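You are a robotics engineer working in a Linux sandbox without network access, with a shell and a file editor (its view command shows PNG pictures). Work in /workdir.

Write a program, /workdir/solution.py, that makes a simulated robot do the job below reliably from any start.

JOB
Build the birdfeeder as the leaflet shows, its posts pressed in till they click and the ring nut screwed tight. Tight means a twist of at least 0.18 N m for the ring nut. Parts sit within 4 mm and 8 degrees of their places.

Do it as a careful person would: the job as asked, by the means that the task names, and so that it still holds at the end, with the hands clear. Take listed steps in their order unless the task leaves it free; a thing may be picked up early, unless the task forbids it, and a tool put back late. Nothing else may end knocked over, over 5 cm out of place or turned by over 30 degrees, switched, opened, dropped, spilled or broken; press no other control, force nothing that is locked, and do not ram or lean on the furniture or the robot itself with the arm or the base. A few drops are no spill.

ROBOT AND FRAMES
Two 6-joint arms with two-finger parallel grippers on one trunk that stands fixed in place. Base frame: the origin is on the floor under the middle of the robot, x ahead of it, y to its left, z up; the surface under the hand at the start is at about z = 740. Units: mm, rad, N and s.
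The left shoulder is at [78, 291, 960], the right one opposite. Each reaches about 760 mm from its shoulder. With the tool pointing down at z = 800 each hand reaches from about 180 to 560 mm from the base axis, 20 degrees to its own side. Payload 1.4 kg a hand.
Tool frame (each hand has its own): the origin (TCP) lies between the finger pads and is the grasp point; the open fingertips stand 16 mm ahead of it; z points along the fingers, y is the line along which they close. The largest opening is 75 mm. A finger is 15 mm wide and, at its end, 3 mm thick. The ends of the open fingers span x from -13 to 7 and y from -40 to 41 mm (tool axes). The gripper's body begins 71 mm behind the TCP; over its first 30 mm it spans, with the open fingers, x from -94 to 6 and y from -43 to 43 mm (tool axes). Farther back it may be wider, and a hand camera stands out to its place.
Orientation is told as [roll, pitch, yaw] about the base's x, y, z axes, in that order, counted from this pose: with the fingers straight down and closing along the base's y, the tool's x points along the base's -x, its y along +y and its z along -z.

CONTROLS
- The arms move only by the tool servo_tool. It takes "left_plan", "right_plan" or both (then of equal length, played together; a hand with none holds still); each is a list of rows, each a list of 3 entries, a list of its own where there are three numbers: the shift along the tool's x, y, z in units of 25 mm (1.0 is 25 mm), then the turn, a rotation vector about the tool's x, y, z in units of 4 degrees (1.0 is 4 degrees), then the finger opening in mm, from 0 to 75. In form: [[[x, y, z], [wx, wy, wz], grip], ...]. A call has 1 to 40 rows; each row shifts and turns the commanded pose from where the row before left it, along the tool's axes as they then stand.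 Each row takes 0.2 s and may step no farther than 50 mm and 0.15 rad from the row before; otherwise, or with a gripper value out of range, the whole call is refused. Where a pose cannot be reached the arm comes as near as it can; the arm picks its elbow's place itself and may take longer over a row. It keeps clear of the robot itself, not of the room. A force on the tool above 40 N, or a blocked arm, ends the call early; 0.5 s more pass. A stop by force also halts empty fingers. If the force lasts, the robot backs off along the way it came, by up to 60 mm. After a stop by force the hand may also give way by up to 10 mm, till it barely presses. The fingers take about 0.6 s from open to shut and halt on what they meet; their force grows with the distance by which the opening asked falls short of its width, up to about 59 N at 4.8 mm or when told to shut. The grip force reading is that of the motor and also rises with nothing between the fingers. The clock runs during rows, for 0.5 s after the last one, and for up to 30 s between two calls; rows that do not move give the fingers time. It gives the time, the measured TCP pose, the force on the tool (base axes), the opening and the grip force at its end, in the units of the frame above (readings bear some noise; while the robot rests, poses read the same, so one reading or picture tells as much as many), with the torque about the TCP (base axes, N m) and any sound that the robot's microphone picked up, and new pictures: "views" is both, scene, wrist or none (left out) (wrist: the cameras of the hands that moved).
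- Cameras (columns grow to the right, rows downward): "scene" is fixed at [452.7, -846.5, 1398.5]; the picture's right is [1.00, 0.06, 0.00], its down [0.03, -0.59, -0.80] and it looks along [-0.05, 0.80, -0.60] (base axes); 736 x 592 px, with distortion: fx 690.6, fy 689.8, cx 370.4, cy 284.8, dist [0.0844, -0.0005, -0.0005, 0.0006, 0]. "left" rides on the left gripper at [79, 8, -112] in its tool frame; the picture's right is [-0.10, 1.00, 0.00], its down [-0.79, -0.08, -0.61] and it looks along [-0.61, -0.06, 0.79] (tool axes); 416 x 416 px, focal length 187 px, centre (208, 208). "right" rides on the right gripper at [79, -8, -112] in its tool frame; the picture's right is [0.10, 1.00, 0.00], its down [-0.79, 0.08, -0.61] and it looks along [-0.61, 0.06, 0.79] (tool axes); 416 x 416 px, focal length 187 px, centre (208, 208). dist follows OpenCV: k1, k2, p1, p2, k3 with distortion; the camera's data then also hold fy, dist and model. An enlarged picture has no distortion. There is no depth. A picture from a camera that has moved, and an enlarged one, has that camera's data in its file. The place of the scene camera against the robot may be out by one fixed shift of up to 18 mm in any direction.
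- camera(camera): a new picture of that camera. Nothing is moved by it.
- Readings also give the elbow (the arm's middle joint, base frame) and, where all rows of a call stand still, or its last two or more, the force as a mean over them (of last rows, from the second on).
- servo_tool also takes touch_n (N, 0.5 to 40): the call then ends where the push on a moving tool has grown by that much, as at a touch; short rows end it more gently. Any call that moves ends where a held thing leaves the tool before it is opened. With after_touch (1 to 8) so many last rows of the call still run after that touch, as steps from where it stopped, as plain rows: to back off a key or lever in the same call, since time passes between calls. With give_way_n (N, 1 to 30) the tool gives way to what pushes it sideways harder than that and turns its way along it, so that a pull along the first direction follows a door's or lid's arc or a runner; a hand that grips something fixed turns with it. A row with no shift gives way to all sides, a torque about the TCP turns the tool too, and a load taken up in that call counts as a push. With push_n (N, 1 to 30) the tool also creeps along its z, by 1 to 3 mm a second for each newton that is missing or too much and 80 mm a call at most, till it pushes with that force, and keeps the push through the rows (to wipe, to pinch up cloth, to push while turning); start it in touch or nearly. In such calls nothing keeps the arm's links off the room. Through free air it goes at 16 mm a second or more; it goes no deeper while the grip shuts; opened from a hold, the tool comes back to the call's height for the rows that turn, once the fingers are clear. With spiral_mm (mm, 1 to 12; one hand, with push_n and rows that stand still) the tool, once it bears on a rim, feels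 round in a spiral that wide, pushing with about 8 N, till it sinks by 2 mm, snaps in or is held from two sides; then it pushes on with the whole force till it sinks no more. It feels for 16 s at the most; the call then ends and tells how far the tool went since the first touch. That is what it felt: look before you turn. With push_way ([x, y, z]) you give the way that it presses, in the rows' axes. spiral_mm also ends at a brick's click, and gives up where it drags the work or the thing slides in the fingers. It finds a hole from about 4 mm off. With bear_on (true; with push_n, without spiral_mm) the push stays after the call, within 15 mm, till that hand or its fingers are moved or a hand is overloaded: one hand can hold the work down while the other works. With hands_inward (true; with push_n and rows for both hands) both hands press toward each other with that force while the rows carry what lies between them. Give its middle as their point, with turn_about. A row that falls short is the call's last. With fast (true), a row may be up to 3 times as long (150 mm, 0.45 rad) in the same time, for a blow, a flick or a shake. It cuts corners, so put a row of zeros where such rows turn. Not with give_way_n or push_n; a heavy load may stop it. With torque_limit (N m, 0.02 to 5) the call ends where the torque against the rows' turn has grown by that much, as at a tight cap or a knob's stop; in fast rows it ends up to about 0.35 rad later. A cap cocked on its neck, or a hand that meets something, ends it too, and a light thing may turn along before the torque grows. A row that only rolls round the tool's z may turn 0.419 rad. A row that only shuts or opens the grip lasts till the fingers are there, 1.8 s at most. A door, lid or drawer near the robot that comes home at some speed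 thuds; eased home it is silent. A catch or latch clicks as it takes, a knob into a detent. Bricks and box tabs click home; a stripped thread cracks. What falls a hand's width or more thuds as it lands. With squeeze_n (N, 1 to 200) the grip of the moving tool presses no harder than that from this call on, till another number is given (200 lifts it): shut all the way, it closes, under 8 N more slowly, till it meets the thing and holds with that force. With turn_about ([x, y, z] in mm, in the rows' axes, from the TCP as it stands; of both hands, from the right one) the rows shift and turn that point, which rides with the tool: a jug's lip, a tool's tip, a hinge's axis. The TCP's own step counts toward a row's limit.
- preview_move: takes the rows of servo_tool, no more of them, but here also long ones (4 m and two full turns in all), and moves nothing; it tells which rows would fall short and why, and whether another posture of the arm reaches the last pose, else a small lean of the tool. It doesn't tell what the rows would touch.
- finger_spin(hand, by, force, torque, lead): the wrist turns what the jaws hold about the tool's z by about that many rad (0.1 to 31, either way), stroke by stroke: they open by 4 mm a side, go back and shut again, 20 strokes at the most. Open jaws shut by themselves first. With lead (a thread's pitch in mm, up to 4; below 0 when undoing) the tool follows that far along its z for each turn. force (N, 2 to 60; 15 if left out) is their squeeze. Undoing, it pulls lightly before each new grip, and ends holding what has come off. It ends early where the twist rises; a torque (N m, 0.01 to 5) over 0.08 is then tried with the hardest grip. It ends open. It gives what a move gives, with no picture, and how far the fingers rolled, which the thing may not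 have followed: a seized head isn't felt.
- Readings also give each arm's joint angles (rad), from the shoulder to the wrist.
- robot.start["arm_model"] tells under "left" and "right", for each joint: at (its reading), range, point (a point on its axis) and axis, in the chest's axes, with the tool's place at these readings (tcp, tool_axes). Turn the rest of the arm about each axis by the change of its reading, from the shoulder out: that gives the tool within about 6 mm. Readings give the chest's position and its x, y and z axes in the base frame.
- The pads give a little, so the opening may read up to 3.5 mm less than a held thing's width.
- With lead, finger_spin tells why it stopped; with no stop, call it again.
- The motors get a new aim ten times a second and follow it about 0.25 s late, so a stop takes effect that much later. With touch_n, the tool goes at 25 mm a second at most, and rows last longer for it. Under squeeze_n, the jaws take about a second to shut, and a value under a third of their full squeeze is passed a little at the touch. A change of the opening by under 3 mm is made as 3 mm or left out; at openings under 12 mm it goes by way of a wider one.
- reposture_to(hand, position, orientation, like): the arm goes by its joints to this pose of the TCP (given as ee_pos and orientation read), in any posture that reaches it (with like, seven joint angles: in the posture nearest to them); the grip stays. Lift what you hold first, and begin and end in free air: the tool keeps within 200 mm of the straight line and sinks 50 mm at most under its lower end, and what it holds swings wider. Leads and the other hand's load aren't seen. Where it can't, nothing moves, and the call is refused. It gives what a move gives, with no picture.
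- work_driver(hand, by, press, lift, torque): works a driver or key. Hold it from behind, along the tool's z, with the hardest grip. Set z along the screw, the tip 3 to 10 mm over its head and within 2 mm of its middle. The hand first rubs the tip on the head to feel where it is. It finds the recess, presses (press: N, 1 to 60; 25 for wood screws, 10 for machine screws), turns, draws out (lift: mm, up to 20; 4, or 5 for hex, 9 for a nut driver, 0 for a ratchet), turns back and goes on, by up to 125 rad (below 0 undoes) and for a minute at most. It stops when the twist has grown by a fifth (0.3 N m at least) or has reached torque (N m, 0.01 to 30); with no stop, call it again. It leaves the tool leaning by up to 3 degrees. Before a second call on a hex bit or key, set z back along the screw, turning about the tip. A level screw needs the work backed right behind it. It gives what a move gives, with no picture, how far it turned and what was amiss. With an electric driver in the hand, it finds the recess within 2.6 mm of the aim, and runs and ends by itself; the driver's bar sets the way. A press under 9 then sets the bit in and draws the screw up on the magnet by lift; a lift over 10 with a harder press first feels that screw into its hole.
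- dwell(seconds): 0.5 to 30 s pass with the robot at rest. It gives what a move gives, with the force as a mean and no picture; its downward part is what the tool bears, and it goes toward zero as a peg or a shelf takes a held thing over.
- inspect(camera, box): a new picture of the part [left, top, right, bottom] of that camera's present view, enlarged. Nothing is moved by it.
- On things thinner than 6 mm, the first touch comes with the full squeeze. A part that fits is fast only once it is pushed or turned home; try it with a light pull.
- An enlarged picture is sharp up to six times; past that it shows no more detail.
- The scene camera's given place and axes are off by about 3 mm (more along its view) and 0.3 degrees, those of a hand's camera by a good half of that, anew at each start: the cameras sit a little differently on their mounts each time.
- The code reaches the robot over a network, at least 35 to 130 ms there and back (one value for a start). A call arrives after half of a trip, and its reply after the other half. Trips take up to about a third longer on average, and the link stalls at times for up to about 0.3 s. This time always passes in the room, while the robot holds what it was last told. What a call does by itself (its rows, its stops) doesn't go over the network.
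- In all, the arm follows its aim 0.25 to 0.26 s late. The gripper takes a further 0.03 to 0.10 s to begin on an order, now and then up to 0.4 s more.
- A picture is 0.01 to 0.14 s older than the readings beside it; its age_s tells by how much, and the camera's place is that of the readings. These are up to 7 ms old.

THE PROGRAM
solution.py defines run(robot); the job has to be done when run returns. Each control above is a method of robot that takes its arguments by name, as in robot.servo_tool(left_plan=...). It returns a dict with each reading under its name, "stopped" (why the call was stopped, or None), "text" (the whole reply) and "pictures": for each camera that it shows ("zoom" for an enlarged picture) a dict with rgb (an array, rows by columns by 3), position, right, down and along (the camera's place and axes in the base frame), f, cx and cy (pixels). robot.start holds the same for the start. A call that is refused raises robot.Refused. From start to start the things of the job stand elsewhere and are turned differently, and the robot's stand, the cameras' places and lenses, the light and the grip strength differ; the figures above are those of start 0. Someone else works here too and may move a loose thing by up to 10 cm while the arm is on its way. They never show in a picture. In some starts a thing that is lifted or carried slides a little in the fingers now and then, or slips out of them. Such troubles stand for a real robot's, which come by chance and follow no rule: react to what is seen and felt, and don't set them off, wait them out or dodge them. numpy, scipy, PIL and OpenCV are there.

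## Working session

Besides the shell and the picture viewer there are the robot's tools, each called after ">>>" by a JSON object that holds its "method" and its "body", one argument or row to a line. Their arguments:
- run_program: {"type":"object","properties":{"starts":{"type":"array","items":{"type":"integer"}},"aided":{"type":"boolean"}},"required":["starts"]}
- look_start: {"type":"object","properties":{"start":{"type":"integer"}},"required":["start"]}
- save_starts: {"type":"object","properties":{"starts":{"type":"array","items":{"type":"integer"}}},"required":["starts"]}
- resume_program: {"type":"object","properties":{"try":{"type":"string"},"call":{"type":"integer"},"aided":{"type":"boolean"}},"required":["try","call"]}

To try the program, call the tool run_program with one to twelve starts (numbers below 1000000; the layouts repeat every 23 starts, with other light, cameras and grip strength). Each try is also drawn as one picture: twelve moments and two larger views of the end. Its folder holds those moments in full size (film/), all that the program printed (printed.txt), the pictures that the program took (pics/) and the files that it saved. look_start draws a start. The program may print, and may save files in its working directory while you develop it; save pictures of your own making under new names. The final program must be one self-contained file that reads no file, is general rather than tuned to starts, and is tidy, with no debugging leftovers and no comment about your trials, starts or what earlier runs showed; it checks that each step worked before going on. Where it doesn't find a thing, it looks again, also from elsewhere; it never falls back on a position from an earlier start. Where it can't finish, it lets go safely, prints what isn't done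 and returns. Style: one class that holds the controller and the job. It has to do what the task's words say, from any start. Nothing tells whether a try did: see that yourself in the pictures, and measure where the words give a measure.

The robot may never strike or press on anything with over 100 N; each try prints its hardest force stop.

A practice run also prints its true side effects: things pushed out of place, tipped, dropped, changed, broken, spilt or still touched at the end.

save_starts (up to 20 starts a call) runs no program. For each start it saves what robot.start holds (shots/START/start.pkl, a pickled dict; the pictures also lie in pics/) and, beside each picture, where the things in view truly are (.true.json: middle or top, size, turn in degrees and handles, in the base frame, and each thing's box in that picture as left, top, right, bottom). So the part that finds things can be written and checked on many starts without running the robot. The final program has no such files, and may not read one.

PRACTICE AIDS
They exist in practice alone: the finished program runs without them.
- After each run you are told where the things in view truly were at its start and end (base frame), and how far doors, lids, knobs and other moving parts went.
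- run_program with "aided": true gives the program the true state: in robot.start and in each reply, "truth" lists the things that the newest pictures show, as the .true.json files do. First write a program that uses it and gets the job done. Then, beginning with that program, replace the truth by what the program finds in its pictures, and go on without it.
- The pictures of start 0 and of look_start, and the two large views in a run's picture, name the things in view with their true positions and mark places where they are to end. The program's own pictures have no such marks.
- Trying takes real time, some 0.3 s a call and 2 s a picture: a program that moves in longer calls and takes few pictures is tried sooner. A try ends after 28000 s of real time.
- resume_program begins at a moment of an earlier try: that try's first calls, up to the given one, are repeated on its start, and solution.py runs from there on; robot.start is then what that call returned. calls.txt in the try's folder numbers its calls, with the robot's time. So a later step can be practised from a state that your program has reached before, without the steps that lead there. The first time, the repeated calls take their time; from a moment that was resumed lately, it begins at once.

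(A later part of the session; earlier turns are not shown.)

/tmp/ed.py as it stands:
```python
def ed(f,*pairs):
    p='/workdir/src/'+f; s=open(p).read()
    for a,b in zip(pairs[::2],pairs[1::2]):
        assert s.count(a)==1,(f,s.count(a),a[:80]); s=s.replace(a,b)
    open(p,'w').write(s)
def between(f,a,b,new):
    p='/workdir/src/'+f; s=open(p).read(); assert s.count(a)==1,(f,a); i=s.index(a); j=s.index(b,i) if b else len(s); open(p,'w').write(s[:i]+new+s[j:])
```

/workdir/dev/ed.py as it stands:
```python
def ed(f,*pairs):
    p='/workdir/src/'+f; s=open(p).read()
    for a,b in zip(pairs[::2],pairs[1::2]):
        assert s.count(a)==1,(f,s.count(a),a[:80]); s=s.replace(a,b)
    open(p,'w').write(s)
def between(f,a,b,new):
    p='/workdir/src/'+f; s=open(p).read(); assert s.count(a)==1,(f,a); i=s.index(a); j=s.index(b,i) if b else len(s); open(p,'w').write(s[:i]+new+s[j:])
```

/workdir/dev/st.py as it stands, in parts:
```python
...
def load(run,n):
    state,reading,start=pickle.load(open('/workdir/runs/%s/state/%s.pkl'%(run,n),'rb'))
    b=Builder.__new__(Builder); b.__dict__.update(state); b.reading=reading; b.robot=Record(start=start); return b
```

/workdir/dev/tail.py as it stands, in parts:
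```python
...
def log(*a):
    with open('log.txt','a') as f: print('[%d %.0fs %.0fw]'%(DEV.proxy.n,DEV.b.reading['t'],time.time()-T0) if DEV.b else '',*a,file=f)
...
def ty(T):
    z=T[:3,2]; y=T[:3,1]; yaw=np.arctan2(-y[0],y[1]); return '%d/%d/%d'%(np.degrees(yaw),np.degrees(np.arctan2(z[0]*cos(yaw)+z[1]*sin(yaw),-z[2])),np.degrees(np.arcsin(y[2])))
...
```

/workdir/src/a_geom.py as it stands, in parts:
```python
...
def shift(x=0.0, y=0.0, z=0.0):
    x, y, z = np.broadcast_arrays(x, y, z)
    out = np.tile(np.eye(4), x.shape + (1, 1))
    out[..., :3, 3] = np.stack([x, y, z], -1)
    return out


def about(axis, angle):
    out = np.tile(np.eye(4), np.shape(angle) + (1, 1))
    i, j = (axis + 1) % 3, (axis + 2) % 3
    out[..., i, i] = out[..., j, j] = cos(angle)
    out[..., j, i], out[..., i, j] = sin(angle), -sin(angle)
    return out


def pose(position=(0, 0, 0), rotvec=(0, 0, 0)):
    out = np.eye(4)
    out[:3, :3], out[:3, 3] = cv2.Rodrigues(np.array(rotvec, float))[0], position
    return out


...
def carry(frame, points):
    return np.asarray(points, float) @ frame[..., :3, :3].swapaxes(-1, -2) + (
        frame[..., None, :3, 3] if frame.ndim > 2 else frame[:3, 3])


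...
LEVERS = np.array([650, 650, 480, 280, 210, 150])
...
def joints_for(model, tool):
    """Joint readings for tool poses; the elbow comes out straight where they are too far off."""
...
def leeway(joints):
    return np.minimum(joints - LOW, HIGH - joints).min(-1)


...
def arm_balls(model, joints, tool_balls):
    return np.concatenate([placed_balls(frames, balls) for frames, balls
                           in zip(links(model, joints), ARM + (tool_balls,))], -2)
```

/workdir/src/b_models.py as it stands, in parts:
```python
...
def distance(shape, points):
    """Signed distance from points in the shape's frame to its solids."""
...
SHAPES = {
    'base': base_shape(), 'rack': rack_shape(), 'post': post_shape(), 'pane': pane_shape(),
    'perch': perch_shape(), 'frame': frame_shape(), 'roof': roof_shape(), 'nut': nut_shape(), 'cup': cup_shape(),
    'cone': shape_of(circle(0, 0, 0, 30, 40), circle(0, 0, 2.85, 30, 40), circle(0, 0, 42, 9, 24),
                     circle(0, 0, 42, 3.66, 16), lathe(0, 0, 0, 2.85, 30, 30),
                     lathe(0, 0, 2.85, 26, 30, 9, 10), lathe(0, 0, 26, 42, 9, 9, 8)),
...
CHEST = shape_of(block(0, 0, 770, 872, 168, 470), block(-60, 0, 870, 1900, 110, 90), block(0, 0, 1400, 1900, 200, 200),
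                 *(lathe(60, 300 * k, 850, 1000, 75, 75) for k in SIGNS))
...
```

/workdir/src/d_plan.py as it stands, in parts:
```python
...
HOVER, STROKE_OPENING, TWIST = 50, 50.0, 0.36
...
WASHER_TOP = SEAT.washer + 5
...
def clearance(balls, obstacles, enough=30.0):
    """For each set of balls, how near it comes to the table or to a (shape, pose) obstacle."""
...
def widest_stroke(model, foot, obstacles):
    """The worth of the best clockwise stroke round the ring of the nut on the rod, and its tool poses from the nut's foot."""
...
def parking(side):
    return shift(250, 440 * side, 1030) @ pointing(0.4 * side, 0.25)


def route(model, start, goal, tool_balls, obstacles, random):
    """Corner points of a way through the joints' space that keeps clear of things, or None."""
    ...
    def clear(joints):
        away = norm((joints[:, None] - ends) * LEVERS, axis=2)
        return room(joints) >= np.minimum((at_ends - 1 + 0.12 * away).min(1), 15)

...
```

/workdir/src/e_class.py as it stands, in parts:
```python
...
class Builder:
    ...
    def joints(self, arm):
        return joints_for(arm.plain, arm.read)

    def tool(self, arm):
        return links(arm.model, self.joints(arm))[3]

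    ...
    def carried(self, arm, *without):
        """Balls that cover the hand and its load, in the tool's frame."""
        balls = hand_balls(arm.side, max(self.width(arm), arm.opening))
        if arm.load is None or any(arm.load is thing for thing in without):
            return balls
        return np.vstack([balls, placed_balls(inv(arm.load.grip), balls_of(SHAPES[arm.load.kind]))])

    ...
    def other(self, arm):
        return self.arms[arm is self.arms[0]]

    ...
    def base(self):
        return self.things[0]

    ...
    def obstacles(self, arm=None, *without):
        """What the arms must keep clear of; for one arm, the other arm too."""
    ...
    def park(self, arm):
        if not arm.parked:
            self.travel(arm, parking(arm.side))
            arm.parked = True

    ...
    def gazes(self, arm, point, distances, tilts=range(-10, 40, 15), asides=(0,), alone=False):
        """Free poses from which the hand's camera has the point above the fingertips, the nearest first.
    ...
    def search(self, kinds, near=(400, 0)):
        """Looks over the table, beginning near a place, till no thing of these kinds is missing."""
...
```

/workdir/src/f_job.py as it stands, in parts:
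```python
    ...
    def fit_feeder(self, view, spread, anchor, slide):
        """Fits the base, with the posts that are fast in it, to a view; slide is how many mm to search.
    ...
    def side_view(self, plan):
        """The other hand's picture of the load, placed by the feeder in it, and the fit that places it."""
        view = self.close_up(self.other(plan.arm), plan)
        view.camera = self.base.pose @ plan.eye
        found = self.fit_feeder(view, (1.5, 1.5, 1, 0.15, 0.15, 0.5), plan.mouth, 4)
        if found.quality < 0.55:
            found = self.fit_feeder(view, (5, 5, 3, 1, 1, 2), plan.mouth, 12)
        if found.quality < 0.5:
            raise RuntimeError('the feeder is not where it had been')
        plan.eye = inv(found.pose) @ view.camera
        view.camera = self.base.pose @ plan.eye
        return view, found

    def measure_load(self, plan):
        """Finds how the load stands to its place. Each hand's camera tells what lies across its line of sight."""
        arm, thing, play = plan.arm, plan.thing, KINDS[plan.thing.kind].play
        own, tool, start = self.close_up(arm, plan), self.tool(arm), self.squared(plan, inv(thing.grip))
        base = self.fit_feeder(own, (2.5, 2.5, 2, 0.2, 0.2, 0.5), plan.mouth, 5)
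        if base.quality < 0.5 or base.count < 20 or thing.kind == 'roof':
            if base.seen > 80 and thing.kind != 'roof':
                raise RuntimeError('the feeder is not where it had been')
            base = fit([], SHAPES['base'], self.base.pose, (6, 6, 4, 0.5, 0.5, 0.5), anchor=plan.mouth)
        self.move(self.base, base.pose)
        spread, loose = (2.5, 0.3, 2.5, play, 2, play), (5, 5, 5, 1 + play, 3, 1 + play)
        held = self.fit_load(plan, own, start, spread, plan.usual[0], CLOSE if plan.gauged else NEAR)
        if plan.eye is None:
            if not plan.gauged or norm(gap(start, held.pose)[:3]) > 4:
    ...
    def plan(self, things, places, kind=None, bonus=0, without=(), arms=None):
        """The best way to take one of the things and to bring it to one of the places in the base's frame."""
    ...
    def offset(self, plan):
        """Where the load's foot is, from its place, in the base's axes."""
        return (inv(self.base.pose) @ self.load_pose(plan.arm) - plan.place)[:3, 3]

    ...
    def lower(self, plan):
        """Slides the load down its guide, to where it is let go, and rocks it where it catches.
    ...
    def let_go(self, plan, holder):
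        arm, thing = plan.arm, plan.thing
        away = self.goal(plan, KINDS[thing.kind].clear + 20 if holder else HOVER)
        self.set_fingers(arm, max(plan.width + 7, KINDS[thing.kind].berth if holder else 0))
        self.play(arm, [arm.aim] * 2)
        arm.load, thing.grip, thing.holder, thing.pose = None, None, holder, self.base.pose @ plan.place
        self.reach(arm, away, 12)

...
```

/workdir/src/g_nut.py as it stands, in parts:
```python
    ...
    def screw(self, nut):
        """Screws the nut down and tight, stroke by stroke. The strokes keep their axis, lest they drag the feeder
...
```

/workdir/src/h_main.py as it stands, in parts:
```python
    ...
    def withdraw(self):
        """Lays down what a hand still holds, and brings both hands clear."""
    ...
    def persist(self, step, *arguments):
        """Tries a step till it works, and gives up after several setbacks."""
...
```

View /workdir/pics/a.png

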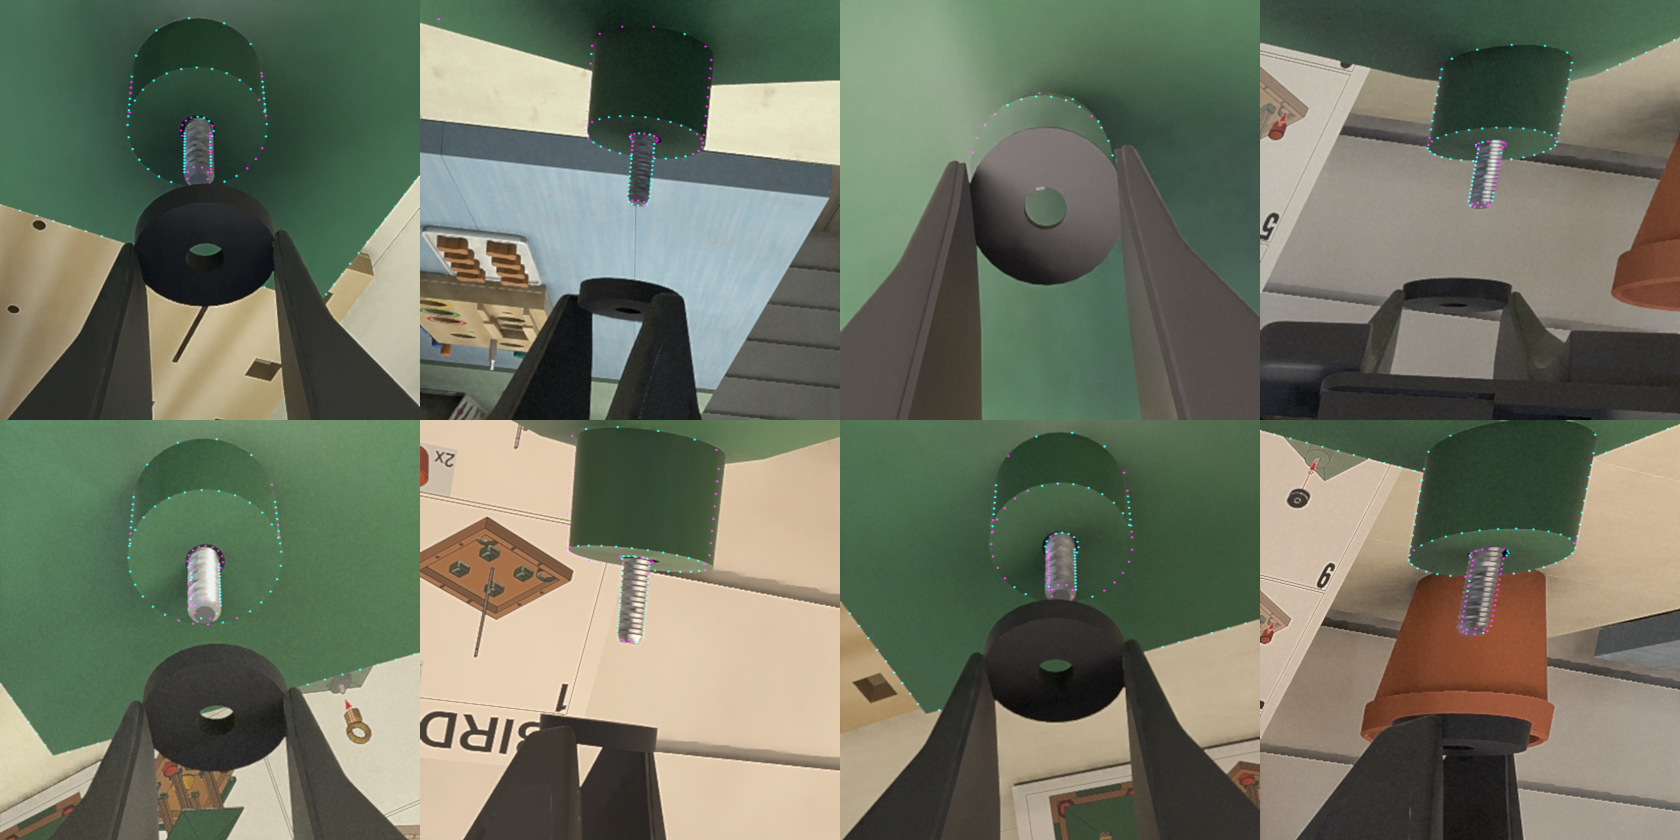

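```bash
cd /workdir && python3 - <<'E'
exec(open('/workdir/dev/ed.py').read())
ed('f_job.py',"        if found.quality < 0.55:\n            found = self.fit_feeder(view, (5, 5, 3, 1, 1, 2), plan.mouth, 12)\n        if found.quality < 0.5:",
"        if found.quality < 0.5:\n            found = self.fit_feeder(view, (5, 5, 3, 1, 1, 2), plan.mouth, 12)\n        if found.quality < 0.45:",
"        if base.quality < 0.5 or base.count < 20 or thing.kind == 'roof':","        if base.quality < 0.45 or base.count < 20 or thing.kind == 'roof':")
E
./build.sh job; cat > /tmp/w10.py <<'E'
exec(open('/workdir/dev/rp.py').read())
import re
class Ideal:
    Refused=KeyError
    def __init__(s,b,floor=-1e9): s.b=b; s.start=b.robot.start; s.r=dict(b.reading); s.cmd={a.name:a.aim.copy() for a in b.arms}; s.n=0
    def servo_tool(s,**k):
        s.n+=1
        for h in ('left','right'):
            for r in k.get(h+'_plan',[]):
                assert norm(r[0])*25<=50 and norm(r[1])*radians(4)<=.15
                s.cmd[h]=s.cmd[h]@pose(np.array(r[0])*25,np.array(r[1])*radians(4))
            T=s.cmd[h]@about(1,-pi); s.r[h+'_ee_pos']=list(T[:3,3]); s.r[h+'_orientation']=list(Rotation.from_matrix(T[:3,:3]).as_euler('xyz'))
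        return {**s.r,'stopped':None,'text':''}
L=open('/workdir/runs/049_start0/log.txt').read()
for kind in ('pane','roof','nut'):
    n=int(re.search(r'\[(\d+) .*CHECKPOINT lined '+kind,L)[1]); b=load('049_start0',n); b.robot=Ideal(b); p=b.task
    b.lower(p); print(kind,b.offset(p),p.release,b.robot.n)
b.let_go(p,b.base); hs=iter([5.7,5.7,None,4,2,0.1,0.1,0.1,0.1]); b.nut_height=lambda a,n:next(hs); b.base_seen=lambda a,p:b.base.pose
b.tighten=lambda *a:True
b.screw(p.thing); print('screwed',b.robot.n); b.withdraw(); b.find_base=None
print(len(b.gazes(b.arms[0],carry(b.base.pose,(0,0,60)),(330,400,470))))
b=load('049_start5',962); b.robot=Ideal(b); b.persist(b.withdraw); print([a.load for a in b.arms])
E
python3 /tmp/w10.py
```

```text
2213 solution.py
pane [ 4.82  0.3  14.57] 12.818181818181813 5
roof [2.04 6.87 0.79] 0.0 6
nut [ 1.55 -1.86 -3.12] 0.0 1Traceback (most recent call last):
  File "/tmp/w10.py", line 20, in <module>
    b.screw(p.thing); print('screwed',b.robot.n); b.withdraw(); b.find_base=None
    ~~~~~~~^^^^^^^^^
  File "class", line 890, in screw
  File "class", line 177, in travel
RuntimeError: there is no free way for the left hand
```

```bash
cd /workdir && cat > /tmp/w11.py <<'E'
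src=open('/tmp/w10.py').read(); exec(src[:src.index("b.let_go")])
b.let_go(p,b.base); nut=p.thing
foot = carry(b.base.pose, (0, 0, WASHER_TOP))
(val, tools), arm = max(((widest_stroke(arm.model, foot, b.obstacles(None, nut)), arm) for arm in b.arms), key=lambda option: option[0][0])
print(arm.name,val,len(tools),p.arm.name); b.park(b.other(arm)); arm.opening=STROKE_OPENING
for z in (0,8,20,30,40,60):
    T=shift(*foot+(0,0,z))@tools[0]; j=joints_for(arm.model,T); print(z,j.round(2),round(leeway(j),2),clearance(arm_balls(arm.model,j[None],b.carried(arm)),b.obstacles(arm),16))
j=b.joints(arm); print('now',j.round(2),clearance(arm_balls(arm.model,j[None],b.carried(arm)),b.obstacles(arm),16))
goal=joints_for(arm.model,shift(*foot+(0,0,40))@tools[0]); pk=joints_for(arm.model,parking(arm.side))
for a,c in ((j,pk),(pk,goal),(j,goal)):
    r=route(arm.model,a,c,b.carried(arm),b.obstacles(arm),b.random); print(None if r is None else len(r))
E
python3 /tmp/w11.py; grep -n "no free way" runs/049_*/log.txt | grep TROUBLE | cut -c1-120
```

```text
pane [ 4.82  0.3  14.57] 12.818181818181813 5
roof [2.04 6.87 0.79] 0.0 6
nut [ 1.55 -1.86 -3.12] 0.0 1
left 33.55875086923048 28 left
0 [0.8  0.48 1.42 1.13 2.7  1.41] 0.4 [14.06]
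8 [0.8  0.48 1.39 1.16 2.7  1.41] 0.37 [14.]
20 [0.79 0.48 1.35 1.21 2.7  1.4 ] 0.33 [15.08]
30 [0.79 0.48 1.31 1.25 2.7  1.4 ] 0.29 [16.]
40 [0.79 0.48 1.26 1.29 2.7  1.4 ] 0.25 [16.]
60 [0.79 0.49 1.17 1.37 2.7  1.4 ] 0.17 [16.]
now [0.08 0.45 1.67 0.93 0.61 1.77] [11.24]
None
2
None
runs/049_start2/log.txt:994:[715 974s 1490w] TROUBLE there is no free way for the left hand []
runs/049_start4/log.txt:1258:[922 1229s 1913w] TROUBLE there is no free way for the left hand []
runs/049_start9/log.txt:1434:[1088 1644s 2905w] TROUBLE there is no free way for the right hand []
```

```bash
cd /workdir && cat > /tmp/w12.py <<'E'
src=open('/tmp/w11.py').read(); exec(src[:src.index("for z in (0,8")])
j=b.joints(arm); T=b.tool(arm); print(ty(T) if 'ty' in dir() else T[:3,2],T[:3,3])
for name,f in (('up',lambda s:shift(z=s)@T),('back',lambda s:T@shift(z=-s))):
    for s in (0,5,10,17,25,40,60,110):
        q=joints_for(arm.model,f(s)); B=arm_balls(arm.model,q[None],b.carried(arm)); cs=[clearance(B,[o],30)[0] for o in b.obstacles(arm)]; k=int(np.argmin(cs)); o=b.obstacles(arm)[k]
        d=distance(o[0],carry(inv(o[1]),B[0,:,:3]))-B[0,:,3]
        print(name,s,'lee %.2f'%leeway(q),'room %.1f'%cs[k],[n for n,x in {**SHAPES,'chest':CHEST}.items() if x is o[0]],'ball',d.argmin(),'of',len(d),'away %.0f'%norm((q-j)*LEVERS))
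E
python3 /tmp/w12.py | tail -17
```

```text
91/-55 [433.82 108.1  992.27]
up 0 lee 0.29 room 11.2 ['nut'] ball 68 of 152 away 0
up 5 lee 0.29 room 11.2 ['nut'] ball 67 of 152 away 9
up 10 lee 0.29 room 11.2 ['nut'] ball 62 of 152 away 17
up 17 lee 0.29 room 12.8 ['nut'] ball 62 of 152 away 30
up 25 lee 0.29 room 15.6 ['nut'] ball 66 of 152 away 44
up 40 lee 0.29 room 25.6 ['nut'] ball 66 of 152 away 72
up 60 lee 0.29 room 30.0 ['base'] ball 66 of 152 away 110
up 110 lee 0.18 room 30.0 ['base'] ball 70 of 152 away 221
back 0 lee 0.29 room 11.2 ['nut'] ball 68 of 152 away 0
back 5 lee 0.31 room 11.2 ['nut'] ball 63 of 152 away 12
back 10 lee 0.32 room 11.5 ['nut'] ball 64 of 152 away 24
back 17 lee 0.35 room 14.1 ['nut'] ball 20 of 152 away 42
back 25 lee 0.38 room 18.6 ['nut'] ball 20 of 152 away 62
back 40 lee 0.38 room 30.0 ['base'] ball 62 of 152 away 100
back 60 lee 0.27 room 30.0 ['base'] ball 62 of 152 away 153
back 110 lee -0.02 room 30.0 ['base'] ball 62 of 152 away 295
```

```bash
cd /workdir && python3 - <<'E'
exec(open('/workdir/dev/ed.py').read())
ed('d_plan.py',"np.minimum((at_ends - 1 + 0.12 * away).min(1), 15)","np.minimum((at_ends - np.maximum(0.35 * at_ends, 1) + 0.12 * away).min(1), 15)")
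E
./build.sh job && python3 /tmp/w10.py; cp -r src dev/src050
```

```text
2213 solution.py
pane [ 4.82  0.3  14.57] 12.818181818181813 5
roof [2.04 6.87 0.79] 0.0 6
nut [ 1.55 -1.86 -3.12] 0.0 1
screwed 63
10
Setback: there is no place to lay the washer down.
[None, None]
```

>>> {"method": "run_program", "body": {
  "starts": [23,24,25,26,27,28,29,30,31,32,33,34]
}}

```text
start 23: the program ran to its end; ended at 1583 s after 1067 calls; force stops 0; side effects: none; picture: runs/050_start23/film.png
truly, at the start (base frame, mm): birdfeeder base middle [435.0, 100.0, 851.0], turned -90.0 degrees; seed cone middle [310.0, 356.0, 761.0], turned 91.0 degrees; amber pane middle [468.0, -137.0, 798.0], turned -91.0 degrees; bird perch middle [251.0, -178.0, 761.0], turned -146.0 degrees; amber pane middle [467.0, -261.0, 798.0], turned -91.0 degrees; bird perch middle [589.0, 35.0, 761.0], turned -104.0 degrees; amber pane middle [416.0, -137.0, 798.0], turned -91.0 degrees; bird perch middle [252.0, 0.0, 761.0], turned -43.0 degrees; amber pane middle [415.0, -261.0, 798.0], turned -91.0 degrees; bird perch middle [654.0, -365.0, 761.0], turned -112.0 degrees; jelly cup middle [609.0, 178.0, 753.0], turned 144.0 degrees; jelly cup middle [259.0, 202.0, 753.0], turned -123.0 degrees; top frame middle [291.0, 491.0, 746.0], turned -169.0 degrees; birdfeeder roof middle [606.0, 424.0, 773.0], turned -77.0 degrees; roof washer middle [252.0, 98.0, 742.0], turned 177.0 degrees; corner post middle [526.0, -95.0, 812.0], turned -91.0 degrees
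truly, at the end (base frame, mm): birdfeeder base middle [446.0, 102.0, 851.0], turned -93.0 degrees; bird perch middle [553.0, 97.0, 769.0], turned -93.0 degrees; bird perch middle [441.0, -4.0, 769.0], turned 177.0 degrees; amber pane middle [444.0, 58.0, 818.0], turned 178.0 degrees; bird perch middle [339.0, 108.0, 769.0], turned -93.0 degrees; jelly cup middle [371.0, 184.0, 761.0], turned 123.0 degrees; jelly cup middle [363.0, 28.0, 761.0], turned 4.0 degrees; birdfeeder roof middle [446.0, 103.0, 913.0], turned -94.0 degrees; roof washer middle [446.0, 103.0, 948.0], turned -127.0 degrees; corner post middle [399.0, 60.0, 816.0], turned -3.0 degrees; corner post middle [489.0, 55.0, 816.0], turned -3.0 degrees; ring nut middle [446.0, 102.0, 973.0], turned -51.0 degrees; parts holder middle [420.0, -199.0, 749.0], turned -91.0 degrees
Setback: the roof was not where it had been.
The birdfeeder is built.

start 24: the program ran to its end; ended at 1537 s after 1037 calls; force stops 0; side effects: none; picture: runs/050_start24/film.png
truly, at the start (base frame, mm): birdfeeder base middle [513.0, 71.0, 851.0], turned -102.0 degrees; seed cone middle [531.0, 294.0, 761.0], turned -78.0 degrees; amber pane middle [523.0, -183.0, 798.0], turned -90.0 degrees; bird perch middle [415.0, -94.0, 761.0], turned -174.0 degrees; amber pane middle [523.0, -307.0, 798.0], turned -90.0 degrees; bird perch middle [513.0, -497.0, 761.0], turned 49.0 degrees; amber pane middle [471.0, -183.0, 798.0], turned -90.0 degrees; bird perch middle [651.0, -195.0, 761.0], turned 116.0 degrees; amber pane middle [471.0, -307.0, 798.0], turned -90.0 degrees; bird perch middle [315.0, -86.0, 761.0], turned -103.0 degrees; jelly cup middle [318.0, 60.0, 753.0], turned 82.0 degrees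; jelly cup middle [390.0, 266.0, 753.0], turned 48.0 degrees; top frame middle [362.0, 489.0, 746.0], turned -22.0 degrees; birdfeeder roof middle [603.0, 452.0, 773.0], turned 88.0 degrees; roof washer middle [329.0, 297.0, 742.0], turned 50.0 degrees; corner post middle [580.0, -140.0, 812.0], turned -90.0 degrees
truly, at the end (base frame, mm): birdfeeder base middle [516.0, 75.0, 851.0], turned -109.0 degrees; amber pane middle [531.0, 118.0, 818.0], turned -19.0 degrees; bird perch middle [618.0, 42.0, 769.0], turned -108.0 degrees; amber pane middle [473.0, 90.0, 818.0], turned 72.0 degrees; bird perch middle [483.0, -26.0, 769.0], turned -18.0 degrees; bird perch middle [415.0, 109.0, 769.0], turned -108.0 degrees; bird perch middle [550.0, 177.0, 769.0], turned -19.0 degrees; jelly cup middle [416.0, 25.0, 761.0], turned -148.0 degrees; jelly cup middle [466.0, 174.0, 761.0], turned -44.0 degrees; top frame middle [517.0, 75.0, 880.0], turned -18.0 degrees; birdfeeder roof middle [517.0, 76.0, 913.0], turned 71.0 degrees; roof washer middle [516.0, 76.0, 948.0], turned -31.0 degrees; corner post middle [573.0, 104.0, 816.0], turned -107.0 degrees; corner post middle [459.0, 47.0, 816.0], turned -19.0 degrees; corner post middle [488.0, 132.0, 816.0], turned -109.0 degrees; ring nut middle [517.0, 76.0, 973.0], turned 29.0 degrees
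Setback: the nut was not where it had been.
The birdfeeder is built.

start 25: the program ran to its end; ended at 1158 s after 876 calls; force stops 0; side effects: none; picture: runs/050_start25/film.png
truly, at the start (base frame, mm): birdfeeder base middle [464.0, 138.0, 851.0], turned 79.0 degrees; seed cone middle [528.0, 373.0, 761.0], turned -154.0 degrees; amber pane middle [473.0, -83.0, 798.0], turned -90.0 degrees; bird perch middle [262.0, -297.0, 761.0], turned 49.0 degrees; amber pane middle [473.0, -207.0, 798.0], turned -90.0 degrees; bird perch middle [665.0, -298.0, 761.0], turned 84.0 degrees; amber pane middle [421.0, -83.0, 798.0], turned -90.0 degrees; bird perch middle [261.0, -111.0, 761.0], turned -34.0 degrees; amber pane middle [421.0, -207.0, 798.0], turned -90.0 degrees; bird perch middle [268.0, 27.0, 761.0], turned 42.0 degrees; jelly cup middle [233.0, 116.0, 753.0], turned 2.0 degrees; jelly cup middle [408.0, 349.0, 753.0], turned -97.0 degrees; top frame middle [293.0, 463.0, 746.0], turned 171.0 degrees; birdfeeder roof middle [526.0, 541.0, 773.0], turned -102.0 degrees; roof washer middle [263.0, 173.0, 742.0], turned -168.0 degrees; corner post middle [530.0, -40.0, 812.0], turned -90.0 degrees
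truly, at the end (base frame, mm): birdfeeder base middle [463.0, 137.0, 851.0], turned 80.0 degrees; amber pane middle [418.0, 145.0, 818.0], turned -101.0 degrees; bird perch middle [262.0, -297.0, 761.0], turned 49.0 degrees; amber pane middle [455.0, 93.0, 818.0], turned 170.0 degrees; bird perch middle [665.0, -298.0, 761.0], turned 84.0 degrees; amber pane middle [471.0, 181.0, 818.0], turned -10.0 degrees; bird perch middle [260.0, 325.0, 762.0], turned 58.0 degrees; amber pane middle [507.0, 128.0, 818.0], turned -100.0 degrees; bird perch middle [357.0, 156.0, 769.0], turned 79.0 degrees; jelly cup middle [527.0, 45.0, 761.0], turned -100.0 degrees; jelly cup middle [555.0, 201.0, 761.0], turned 10.0 degrees; top frame middle [293.0, 463.0, 746.0], turned 171.0 degrees; birdfeeder roof middle [526.0, 541.0, 773.0], turned -102.0 degrees; roof washer middle [263.0, 173.0, 742.0], turned -168.0 degrees; corner post middle [515.0, 173.0, 816.0], turned 169.0 degrees; corner post middle [427.0, 189.0, 816.0], turned -100.0 degrees
Setback: the perch does not go in.
Setback: the base was not where it had been.
Setback: the perch does not slide home.
Setback: the perch does not go in.
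Setback: the perch does not slide home.
Setback: the other hand cannot take the perch.
Setback: the other hand cannot take the perch.
Setback: the other hand cannot take the perch.
Not done: 3 of the parts "perch" not put in; 1 of the parts "frame" not put in; 1 of the parts "roof" not put in; 1 of the parts "washer" not put in; 1 of the parts "nut" not put in; the ring nut is not screwed tight.

start 26: the program ran to its end; ended at 2462 s after 1442 calls; force stops 0; side effects: none; picture: runs/050_start26/film.png
truly, at the start (base frame, mm): birdfeeder base middle [440.0, 4.0, 851.0], turned 178.0 degrees; seed cone middle [614.0, 95.0, 761.0], turned -104.0 degrees; amber pane middle [473.0, -233.0, 798.0], turned -90.0 degrees; bird perch middle [627.0, -221.0, 761.0], turned 79.0 degrees; amber pane middle [473.0, -357.0, 798.0], turned -90.0 degrees; bird perch middle [617.0, -455.0, 761.0], turned 180.0 degrees; amber pane middle [421.0, -233.0, 798.0], turned -90.0 degrees; bird perch middle [442.0, -510.0, 761.0], turned 17.0 degrees; amber pane middle [421.0, -357.0, 798.0], turned -90.0 degrees; bird perch middle [275.0, -488.0, 761.0], turned 140.0 degrees; jelly cup middle [609.0, -74.0, 753.0], turned 143.0 degrees; jelly cup middle [298.0, 194.0, 753.0], turned 105.0 degrees; top frame middle [311.0, 375.0, 746.0], turned 95.0 degrees; birdfeeder roof middle [607.0, 387.0, 773.0], turned 65.0 degrees; roof washer middle [372.0, 216.0, 742.0], turned 47.0 degrees; corner post middle [530.0, -190.0, 812.0], turned -90.0 degrees
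truly, at the end (base frame, mm): birdfeeder base middle [443.0, 1.0, 851.0], turned 178.0 degrees; bird perch middle [627.0, -221.0, 761.0], turned 79.0 degrees; amber pane middle [441.0, -43.0, 818.0], turned -2.0 degrees; bird perch middle [617.0, -455.0, 761.0], turned 180.0 degrees; bird perch middle [442.0, -510.0, 761.0], turned 17.0 degrees; bird perch middle [275.0, -488.0, 761.0], turned 140.0 degrees; jelly cup middle [367.0, 83.0, 761.0], turned 78.0 degrees; jelly cup middle [524.0, 77.0, 761.0], turned -75.0 degrees; top frame middle [311.0, 375.0, 746.0], turned 95.0 degrees; birdfeeder roof middle [607.0, 387.0, 773.0], turned 65.0 degrees; roof washer middle [372.0, 216.0, 742.0], turned 47.0 degrees; corner post middle [486.0, -45.0, 816.0], turned -2.0 degrees; corner post middle [399.0, 48.0, 816.0], turned -92.0 degrees; ring nut middle [246.0, 11.0, 747.0], turned -155.0 degrees; parts holder middle [425.0, -295.0, 749.0], turned -90.0 degrees
Setback: the cup was not where it had been.
Setback: the right hand met something.
Setback: a cup cannot be found.
Setback: a cup cannot be found.
Setback: a cup cannot be found.
Setback: a cup cannot be found.
Setback: a cup cannot be found.
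Setback: a cup cannot be found.
Not done: 1 of the parts "cup" not put in; 4 of the parts "perch" not put in; 1 of the parts "frame" not put in; 1 of the parts "roof" not put in; 1 of the parts "washer" not put in; 1 of the parts "nut" not put in; the ring nut is not screwed tight.

start 27: the program ran to its end; ended at 1613 s after 1042 calls; force stops 0; side effects: none; picture: runs/050_start27/film.png
truly, at the start (base frame, mm): birdfeeder base middle [453.0, 140.0, 851.0], turned -83.0 degrees; seed cone middle [557.0, 351.0, 761.0], turned -43.0 degrees; amber pane middle [423.0, -83.0, 798.0], turned -90.0 degrees; bird perch middle [211.0, -45.0, 761.0], turned -50.0 degrees; amber pane middle [423.0, -207.0, 798.0], turned -90.0 degrees; bird perch middle [207.0, -197.0, 761.0], turned 93.0 degrees; amber pane middle [371.0, -83.0, 798.0], turned -90.0 degrees; bird perch middle [259.0, 170.0, 761.0], turned -116.0 degrees; amber pane middle [371.0, -207.0, 798.0], turned -90.0 degrees; bird perch middle [335.0, -327.0, 761.0], turned -20.0 degrees; jelly cup middle [187.0, 223.0, 753.0], turned -131.0 degrees; jelly cup middle [233.0, 65.0, 753.0], turned -65.0 degrees; top frame middle [332.0, 550.0, 746.0], turned -47.0 degrees; birdfeeder roof middle [571.0, 543.0, 773.0], turned -156.0 degrees; roof washer middle [358.0, 323.0, 742.0], turned 63.0 degrees; corner post middle [480.0, -40.0, 812.0], turned -90.0 degrees
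truly, at the end (base frame, mm): birdfeeder base middle [452.0, 142.0, 851.0], turned -84.0 degrees; amber pane middle [447.0, 188.0, 818.0], turned 6.0 degrees; bird perch middle [441.0, 249.0, 769.0], turned 6.0 degrees; amber pane middle [407.0, 138.0, 818.0], turned -85.0 degrees; bird perch middle [345.0, 132.0, 769.0], turned 96.0 degrees; bird perch middle [558.0, 152.0, 769.0], turned -84.0 degrees; jelly cup middle [365.0, 212.0, 761.0], turned -82.0 degrees; jelly cup middle [382.0, 56.0, 761.0], turned -120.0 degrees; birdfeeder roof middle [451.0, 142.0, 913.0], turned -175.0 degrees; roof washer middle [451.0, 142.0, 948.0], turned 116.0 degrees; corner post middle [492.0, 192.0, 816.0], turned -174.0 degrees; corner post middle [403.0, 183.0, 816.0], turned -174.0 degrees; corner post middle [411.0, 93.0, 816.0], turned -84.0 degrees; ring nut middle [452.0, 143.0, 973.0], turned 88.0 degrees; parts holder middle [375.0, -145.0, 749.0], turned -90.0 degrees
Setback: the left arm was stopped on its way.
The birdfeeder is built.

start 28: the program ran to its end; ended at 1390 s after 1018 calls; force stops 0; side effects: none; picture: runs/050_start28/film.png
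truly, at the start (base frame, mm): birdfeeder base middle [430.0, 62.0, 851.0], turned 95.0 degrees; seed cone middle [621.0, 207.0, 761.0], turned -121.0 degrees; amber pane middle [480.0, -178.0, 798.0], turned -91.0 degrees; bird perch middle [607.0, 53.0, 761.0], turned 102.0 degrees; amber pane middle [478.0, -302.0, 798.0], turned -91.0 degrees; bird perch middle [629.0, -185.0, 761.0], turned -95.0 degrees; amber pane middle [428.0, -178.0, 798.0], turned -91.0 degrees; bird perch middle [331.0, -108.0, 761.0], turned 28.0 degrees; amber pane middle [426.0, -302.0, 798.0], turned -91.0 degrees; bird perch middle [398.0, -402.0, 761.0], turned -5.0 degrees; jelly cup middle [643.0, -36.0, 753.0], turned -176.0 degrees; jelly cup middle [463.0, 251.0, 753.0], turned 58.0 degrees; top frame middle [395.0, 468.0, 746.0], turned -90.0 degrees; birdfeeder roof middle [685.0, 387.0, 773.0], turned 56.0 degrees; roof washer middle [269.0, 102.0, 742.0], turned 79.0 degrees; corner post middle [538.0, -136.0, 812.0], turned -91.0 degrees
truly, at the end (base frame, mm): birdfeeder base middle [432.0, 64.0, 851.0], turned 91.0 degrees; seed cone middle [432.0, 63.0, 769.0], turned -135.0 degrees; amber pane middle [431.0, 110.0, 818.0], turned 1.0 degrees; bird perch middle [434.0, -43.0, 769.0], turned -179.0 degrees; amber pane middle [387.0, 63.0, 818.0], turned -89.0 degrees; bird perch middle [324.0, 63.0, 769.0], turned -89.0 degrees; bird perch middle [539.0, 65.0, 769.0], turned -89.0 degrees; amber pane middle [433.0, 19.0, 818.0], turned -179.0 degrees; bird perch middle [430.0, 172.0, 769.0], turned 1.0 degrees; jelly cup middle [509.0, 143.0, 761.0], turned 171.0 degrees; jelly cup middle [513.0, -14.0, 761.0], turned -170.0 degrees; birdfeeder roof middle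 [432.0, 65.0, 918.0], turned -6.0 degrees; roof washer middle [432.0, 64.0, 953.0], turned -24.0 degrees; corner post middle [476.0, 110.0, 816.0], turned -179.0 degrees; corner post middle [387.0, 19.0, 816.0], turned -89.0 degrees; corner post middle [477.0, 20.0, 816.0], turned 1.0 degrees
The birdfeeder is built.

start 29: the program ran to its end; ended at 1844 s after 1165 calls; force stops 0; side effects: none; picture: runs/050_start29/film.png
truly, at the start (base frame, mm): birdfeeder base middle [479.0, -10.0, 851.0], turned 91.0 degrees; seed cone middle [426.0, 209.0, 761.0], turned -15.0 degrees; amber pane middle [473.0, -233.0, 798.0], turned -90.0 degrees; bird perch middle [630.0, -496.0, 761.0], turned 118.0 degrees; amber pane middle [473.0, -357.0, 798.0], turned -90.0 degrees; bird perch middle [264.0, -448.0, 761.0], turned -13.0 degrees; amber pane middle [421.0, -233.0, 798.0], turned -90.0 degrees; bird perch middle [658.0, -347.0, 761.0], turned -81.0 degrees; amber pane middle [421.0, -357.0, 798.0], turned -90.0 degrees; bird perch middle [492.0, -507.0, 761.0], turned -121.0 degrees; jelly cup middle [554.0, 166.0, 753.0], turned -107.0 degrees; jelly cup middle [244.0, 68.0, 753.0], turned -40.0 degrees; top frame middle [333.0, 448.0, 746.0], turned -90.0 degrees; birdfeeder roof middle [589.0, 342.0, 773.0], turned -164.0 degrees; roof washer middle [330.0, 144.0, 742.0], turned -100.0 degrees; corner post middle [530.0, -190.0, 812.0], turned -90.0 degrees
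truly, at the end (base frame, mm): birdfeeder base middle [479.0, -8.0, 851.0], turned 89.0 degrees; seed cone middle [479.0, -8.0, 769.0], turned 14.0 degrees; amber pane middle [434.0, -8.0, 818.0], turned -91.0 degrees; bird perch middle [586.0, -9.0, 769.0], turned -91.0 degrees; amber pane middle [479.0, -53.0, 818.0], turned -1.0 degrees; bird perch middle [478.0, -115.0, 769.0], turned -1.0 degrees; amber pane middle [525.0, -8.0, 818.0], turned -91.0 degrees; bird perch middle [372.0, -6.0, 769.0], turned 89.0 degrees; amber pane middle [480.0, 37.0, 818.0], turned -1.0 degrees; bird perch middle [481.0, 99.0, 769.0], turned 179.0 degrees; jelly cup middle [557.0, -89.0, 761.0], turned 102.0 degrees; jelly cup middle [559.0, 69.0, 763.0], turned -5.0 degrees; top frame middle [480.0, -8.0, 880.0], turned 89.0 degrees; birdfeeder roof middle [480.0, -8.0, 913.0], turned 180.0 degrees; roof washer middle [479.0, -9.0, 948.0], turned -26.0 degrees; corner post middle [434.0, -52.0, 816.0], turned -91.0 degrees
Not done: a cup could not be seen in its place.

start 30: the program ran to its end; ended at 1547 s after 1039 calls; force stops 0; side effects: none; picture: runs/050_start30/film.png
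truly, at the start (base frame, mm): birdfeeder base middle [350.0, 23.0, 851.0], turned -91.0 degrees; seed cone middle [559.0, 175.0, 761.0], turned -175.0 degrees; amber pane middle [453.0, -221.0, 798.0], turned -88.0 degrees; bird perch middle [619.0, -354.0, 761.0], turned -72.0 degrees; amber pane middle [458.0, -345.0, 798.0], turned -88.0 degrees; bird perch middle [352.0, -356.0, 765.0], turned -88.0 degrees; amber pane middle [401.0, -222.0, 798.0], turned -88.0 degrees; bird perch middle [280.0, -174.0, 761.0], turned 56.0 degrees; amber pane middle [406.0, -346.0, 798.0], turned -88.0 degrees; bird perch middle [242.0, -327.0, 761.0], turned -81.0 degrees; jelly cup middle [354.0, 199.0, 753.0], turned -95.0 degrees; top frame middle [308.0, 368.0, 746.0], turned 133.0 degrees; birdfeeder roof middle [618.0, 351.0, 773.0], turned 99.0 degrees; roof washer middle [494.0, 221.0, 742.0], turned 118.0 degrees; corner post middle [509.0, -176.0, 812.0], turned -88.0 degrees; corner post middle [511.0, -246.0, 812.0], turned -88.0 degrees
truly, at the end (base frame, mm): birdfeeder base middle [352.0, 21.0, 851.0], turned -93.0 degrees; seed cone middle [352.0, 20.0, 769.0], turned 167.0 degrees; amber pane middle [397.0, 18.0, 818.0], turned -93.0 degrees; bird perch middle [245.0, 27.0, 769.0], turned 87.0 degrees; bird perch middle [459.0, 16.0, 769.0], turned 87.0 degrees; amber pane middle [350.0, -24.0, 818.0], turned 177.0 degrees; bird perch middle [347.0, -86.0, 769.0], turned -3.0 degrees; amber pane middle [307.0, 23.0, 818.0], turned 87.0 degrees; bird perch middle [357.0, 128.0, 769.0], turned -3.0 degrees; jelly cup middle [269.0, -53.0, 761.0], turned 14.0 degrees; jelly cup middle [278.0, 104.0, 761.0], turned -69.0 degrees; birdfeeder roof middle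 [352.0, 21.0, 913.0], turned -3.0 degrees; roof washer middle [351.0, 20.0, 948.0], turned 23.0 degrees; corner post middle [309.0, 69.0, 816.0], turned -3.0 degrees; ring nut middle [352.0, 21.0, 973.0], turned -56.0 degrees; parts holder middle [407.0, -284.0, 749.0], turned -88.0 degrees
The birdfeeder is built.

start 31: the program ran to its end; ended at 3327 s after 1980 calls; force stops 0; side effects: none; picture: runs/050_start31/film.png
truly, at the start (base frame, mm): birdfeeder base middle [450.0, 31.0, 851.0], turned -98.0 degrees; seed cone middle [521.0, 257.0, 761.0], turned 84.0 degrees; amber pane middle [515.0, -195.0, 798.0], turned -92.0 degrees; bird perch middle [273.0, -85.0, 761.0], turned 61.0 degrees; amber pane middle [510.0, -319.0, 798.0], turned -92.0 degrees; bird perch middle [278.0, -211.0, 761.0], turned 86.0 degrees; amber pane middle [463.0, -193.0, 798.0], turned -92.0 degrees; bird perch middle [263.0, 55.0, 761.0], turned 66.0 degrees; amber pane middle [458.0, -317.0, 798.0], turned -92.0 degrees; bird perch middle [329.0, -374.0, 761.0], turned 101.0 degrees; jelly cup middle [271.0, 173.0, 753.0], turned 8.0 degrees; jelly cup middle [358.0, 204.0, 753.0], turned -118.0 degrees; top frame middle [304.0, 397.0, 746.0], turned -9.0 degrees; birdfeeder roof middle [505.0, 429.0, 773.0], turned -154.0 degrees; roof washer middle [384.0, 271.0, 742.0], turned 107.0 degrees; corner post middle [574.0, -154.0, 812.0], turned -92.0 degrees
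truly, at the end (base frame, mm): birdfeeder base middle [449.0, 39.0, 851.0], turned -102.0 degrees; amber pane middle [440.0, -5.0, 818.0], turned 168.0 degrees; bird perch middle [470.0, 143.0, 769.0], turned 168.0 degrees; amber pane middle [405.0, 47.0, 818.0], turned -102.0 degrees; bird perch middle [344.0, 60.0, 769.0], turned 78.0 degrees; amber pane middle [458.0, 83.0, 818.0], turned 168.0 degrees; bird perch middle [553.0, 17.0, 769.0], turned 79.0 degrees; bird perch middle [427.0, -66.0, 769.0], turned 168.0 degrees; jelly cup middle [355.0, -22.0, 761.0], turned 132.0 degrees; jelly cup middle [388.0, 131.0, 761.0], turned -86.0 degrees; top frame middle [449.0, 38.0, 880.0], turned 78.0 degrees; birdfeeder roof middle [449.0, 39.0, 913.0], turned 168.0 degrees; roof washer middle [449.0, 38.0, 948.0], turned 125.0 degrees; corner post middle [502.0, 74.0, 816.0], turned 169.0 degrees; corner post middle [395.0, 4.0, 816.0], turned -12.0 degrees; corner post middle [414.0, 92.0, 816.0], turned -102.0 degrees
Setback: a washer cannot be found.
Setback: a washer cannot be found.
Setback: a washer cannot be found.
Setback: a washer cannot be found.
The birdfeeder is built.

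start 32: the program ran to its end; ended at 1119 s after 787 calls; force stops 0; side effects: none; picture: runs/050_start32/film.png
truly, at the start (base frame, mm): birdfeeder base middle [418.0, -60.0, 851.0], turned 175.0 degrees; seed cone middle [404.0, 134.0, 761.0], turned 75.0 degrees; amber pane middle [473.0, -283.0, 798.0], turned -90.0 degrees; bird perch middle [431.0, -509.0, 761.0], turned 41.0 degrees; amber pane middle [473.0, -407.0, 798.0], turned -90.0 degrees; bird perch middle [737.0, -428.0, 761.0], turned 159.0 degrees; amber pane middle [421.0, -283.0, 798.0], turned -90.0 degrees; bird perch middle [247.0, -154.0, 761.0], turned -87.0 degrees; amber pane middle [421.0, -407.0, 798.0], turned -90.0 degrees; bird perch middle [249.0, -311.0, 761.0], turned 57.0 degrees; jelly cup middle [286.0, 180.0, 753.0], turned -159.0 degrees; jelly cup middle [577.0, 127.0, 753.0], turned -162.0 degrees; top frame middle [334.0, 298.0, 746.0], turned -12.0 degrees; birdfeeder roof middle [548.0, 335.0, 773.0], turned -142.0 degrees; roof washer middle [226.0, 76.0, 742.0], turned 91.0 degrees; corner post middle [530.0, -240.0, 812.0], turned -90.0 degrees
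truly, at the end (base frame, mm): birdfeeder base middle [420.0, -60.0, 851.0], turned 175.0 degrees; bird perch middle [429.0, 47.0, 769.0], turned -5.0 degrees; amber pane middle [423.0, -15.0, 818.0], turned -4.0 degrees; bird perch middle [313.0, -51.0, 769.0], turned -94.0 degrees; amber pane middle [416.0, -105.0, 818.0], turned -5.0 degrees; bird perch middle [526.0, -68.0, 769.0], turned -95.0 degrees; bird perch middle [411.0, -167.0, 769.0], turned -5.0 degrees; jelly cup middle [506.0, 12.0, 761.0], turned 36.0 degrees; jelly cup middle [347.0, 25.0, 761.0], turned 168.0 degrees; birdfeeder roof middle [419.0, -59.0, 913.0], turned 84.0 degrees; roof washer middle [420.0, -60.0, 949.0], turned 55.0 degrees; corner post middle [461.0, -108.0, 816.0], turned -5.0 degrees; corner post middle [468.0, -19.0, 816.0], turned -94.0 degrees; corner post middle [378.0, -12.0, 816.0], turned -94.0 degrees; corner post middle [371.0, -101.0, 816.0], turned -94.0 degrees; parts holder middle [425.0, -345.0, 749.0], turned -90.0 degrees
Setback: the roof was not where it had been.
Setback: the nut cannot be brought to its place.
Setback: the nut cannot be brought to its place.
Setback: the nut cannot be brought to its place.
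Setback: the nut cannot be brought to its place.
Setback: the nut cannot be brought to its place.
Setback: the nut cannot be brought to its place.
Setback: the nut cannot be brought to its place.
Not done: 1 of the parts "nut" not put in; the ring nut is not screwed tight.

start 33: the program ran to its end; ended at 1596 s after 1057 calls; force stops 0; side effects: none; picture: runs/050_start33/film.png
truly, at the start (base frame, mm): birdfeeder base middle [364.0, 47.0, 851.0], turned -92.0 degrees; seed cone middle [273.0, 245.0, 761.0], turned -45.0 degrees; amber pane middle [473.0, -183.0, 798.0], turned -90.0 degrees; bird perch middle [213.0, -82.0, 761.0], turned -97.0 degrees; amber pane middle [473.0, -307.0, 798.0], turned -90.0 degrees; bird perch middle [650.0, -405.0, 761.0], turned 39.0 degrees; amber pane middle [421.0, -183.0, 798.0], turned -90.0 degrees; bird perch middle [258.0, -316.0, 761.0], turned 80.0 degrees; amber pane middle [421.0, -307.0, 798.0], turned -90.0 degrees; bird perch middle [443.0, -466.0, 746.0], turned -177.0 degrees; jelly cup middle [608.0, 107.0, 753.0], turned 29.0 degrees; jelly cup middle [595.0, -9.0, 753.0], turned 57.0 degrees; top frame middle [420.0, 509.0, 746.0], turned 126.0 degrees; birdfeeder roof middle [634.0, 456.0, 773.0], turned -72.0 degrees; roof washer middle [519.0, 160.0, 742.0], turned 99.0 degrees; corner post middle [530.0, -140.0, 812.0], turned -90.0 degrees
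truly, at the end (base frame, mm): birdfeeder base middle [373.0, 42.0, 851.0], turned -95.0 degrees; amber pane middle [368.0, -2.0, 818.0], turned 175.0 degrees; bird perch middle [266.0, 53.0, 769.0], turned -95.0 degrees; amber pane middle [377.0, 87.0, 818.0], turned -6.0 degrees; bird perch middle [362.0, -64.0, 769.0], turned -5.0 degrees; amber pane middle [417.0, 38.0, 818.0], turned -95.0 degrees; bird perch middle [479.0, 33.0, 769.0], turned 85.0 degrees; amber pane middle [327.0, 47.0, 818.0], turned 85.0 degrees; bird perch middle [383.0, 149.0, 769.0], turned 174.0 degrees; jelly cup middle [302.0, 128.0, 761.0], turned -49.0 degrees; jelly cup middle [287.0, -28.0, 761.0], turned 52.0 degrees; birdfeeder roof middle [372.0, 43.0, 913.0], turned -96.0 degrees; roof washer middle [372.0, 42.0, 948.0], turned -27.0 degrees; corner post middle [422.0, 83.0, 816.0], turned 175.0 degrees; corner post middle [324.0, 2.0, 816.0], turned -95.0 degrees; corner post middle [413.0, -7.0, 816.0], turned -95.0 degrees
The birdfeeder is built.

start 34: the program ran to its end; ended at 1573 s after 1019 calls; force stops 0; side effects: none; picture: runs/050_start34/film.png
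truly, at the start (base frame, mm): birdfeeder base middle [415.0, 9.0, 851.0], turned -89.0 degrees; seed cone middle [369.0, 177.0, 761.0], turned -167.0 degrees; amber pane middle [428.0, -225.0, 798.0], turned -89.0 degrees; bird perch middle [263.0, -76.0, 761.0], turned 101.0 degrees; amber pane middle [430.0, -349.0, 798.0], turned -89.0 degrees; bird perch middle [544.0, -250.0, 761.0], turned 92.0 degrees; amber pane middle [376.0, -226.0, 798.0], turned -89.0 degrees; bird perch middle [415.0, -504.0, 761.0], turned -79.0 degrees; amber pane middle [378.0, -350.0, 798.0], turned -89.0 degrees; bird perch middle [221.0, -413.0, 761.0], turned 36.0 degrees; jelly cup middle [281.0, 177.0, 753.0], turned 175.0 degrees; jelly cup middle [590.0, 200.0, 753.0], turned 13.0 degrees; top frame middle [298.0, 367.0, 746.0], turned -61.0 degrees; birdfeeder roof middle [533.0, 365.0, 773.0], turned -109.0 degrees; roof washer middle [221.0, 159.0, 742.0], turned -169.0 degrees; corner post middle [484.0, -181.0, 812.0], turned -89.0 degrees
truly, at the end (base frame, mm): birdfeeder base middle [419.0, -1.0, 851.0], turned -93.0 degrees; bird perch middle [526.0, -7.0, 769.0], turned 87.0 degrees; bird perch middle [413.0, -108.0, 769.0], turned -3.0 degrees; bird perch middle [424.0, 106.0, 769.0], turned -3.0 degrees; amber pane middle [421.0, 44.0, 818.0], turned -3.0 degrees; jelly cup middle [345.0, 82.0, 761.0], turned -18.0 degrees; birdfeeder roof middle [418.0, -1.0, 913.0], turned 176.0 degrees; roof washer middle [419.0, -1.0, 948.0], turned -40.0 degrees; corner post middle [466.0, 41.0, 816.0], turned -93.0 degrees; ring nut middle [418.0, -1.0, 973.0], turned 151.0 degrees; parts holder middle [381.0, -288.0, 749.0], turned -89.0 degrees
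Setback: there is no free way for the right hand.
The birdfeeder is built.
```

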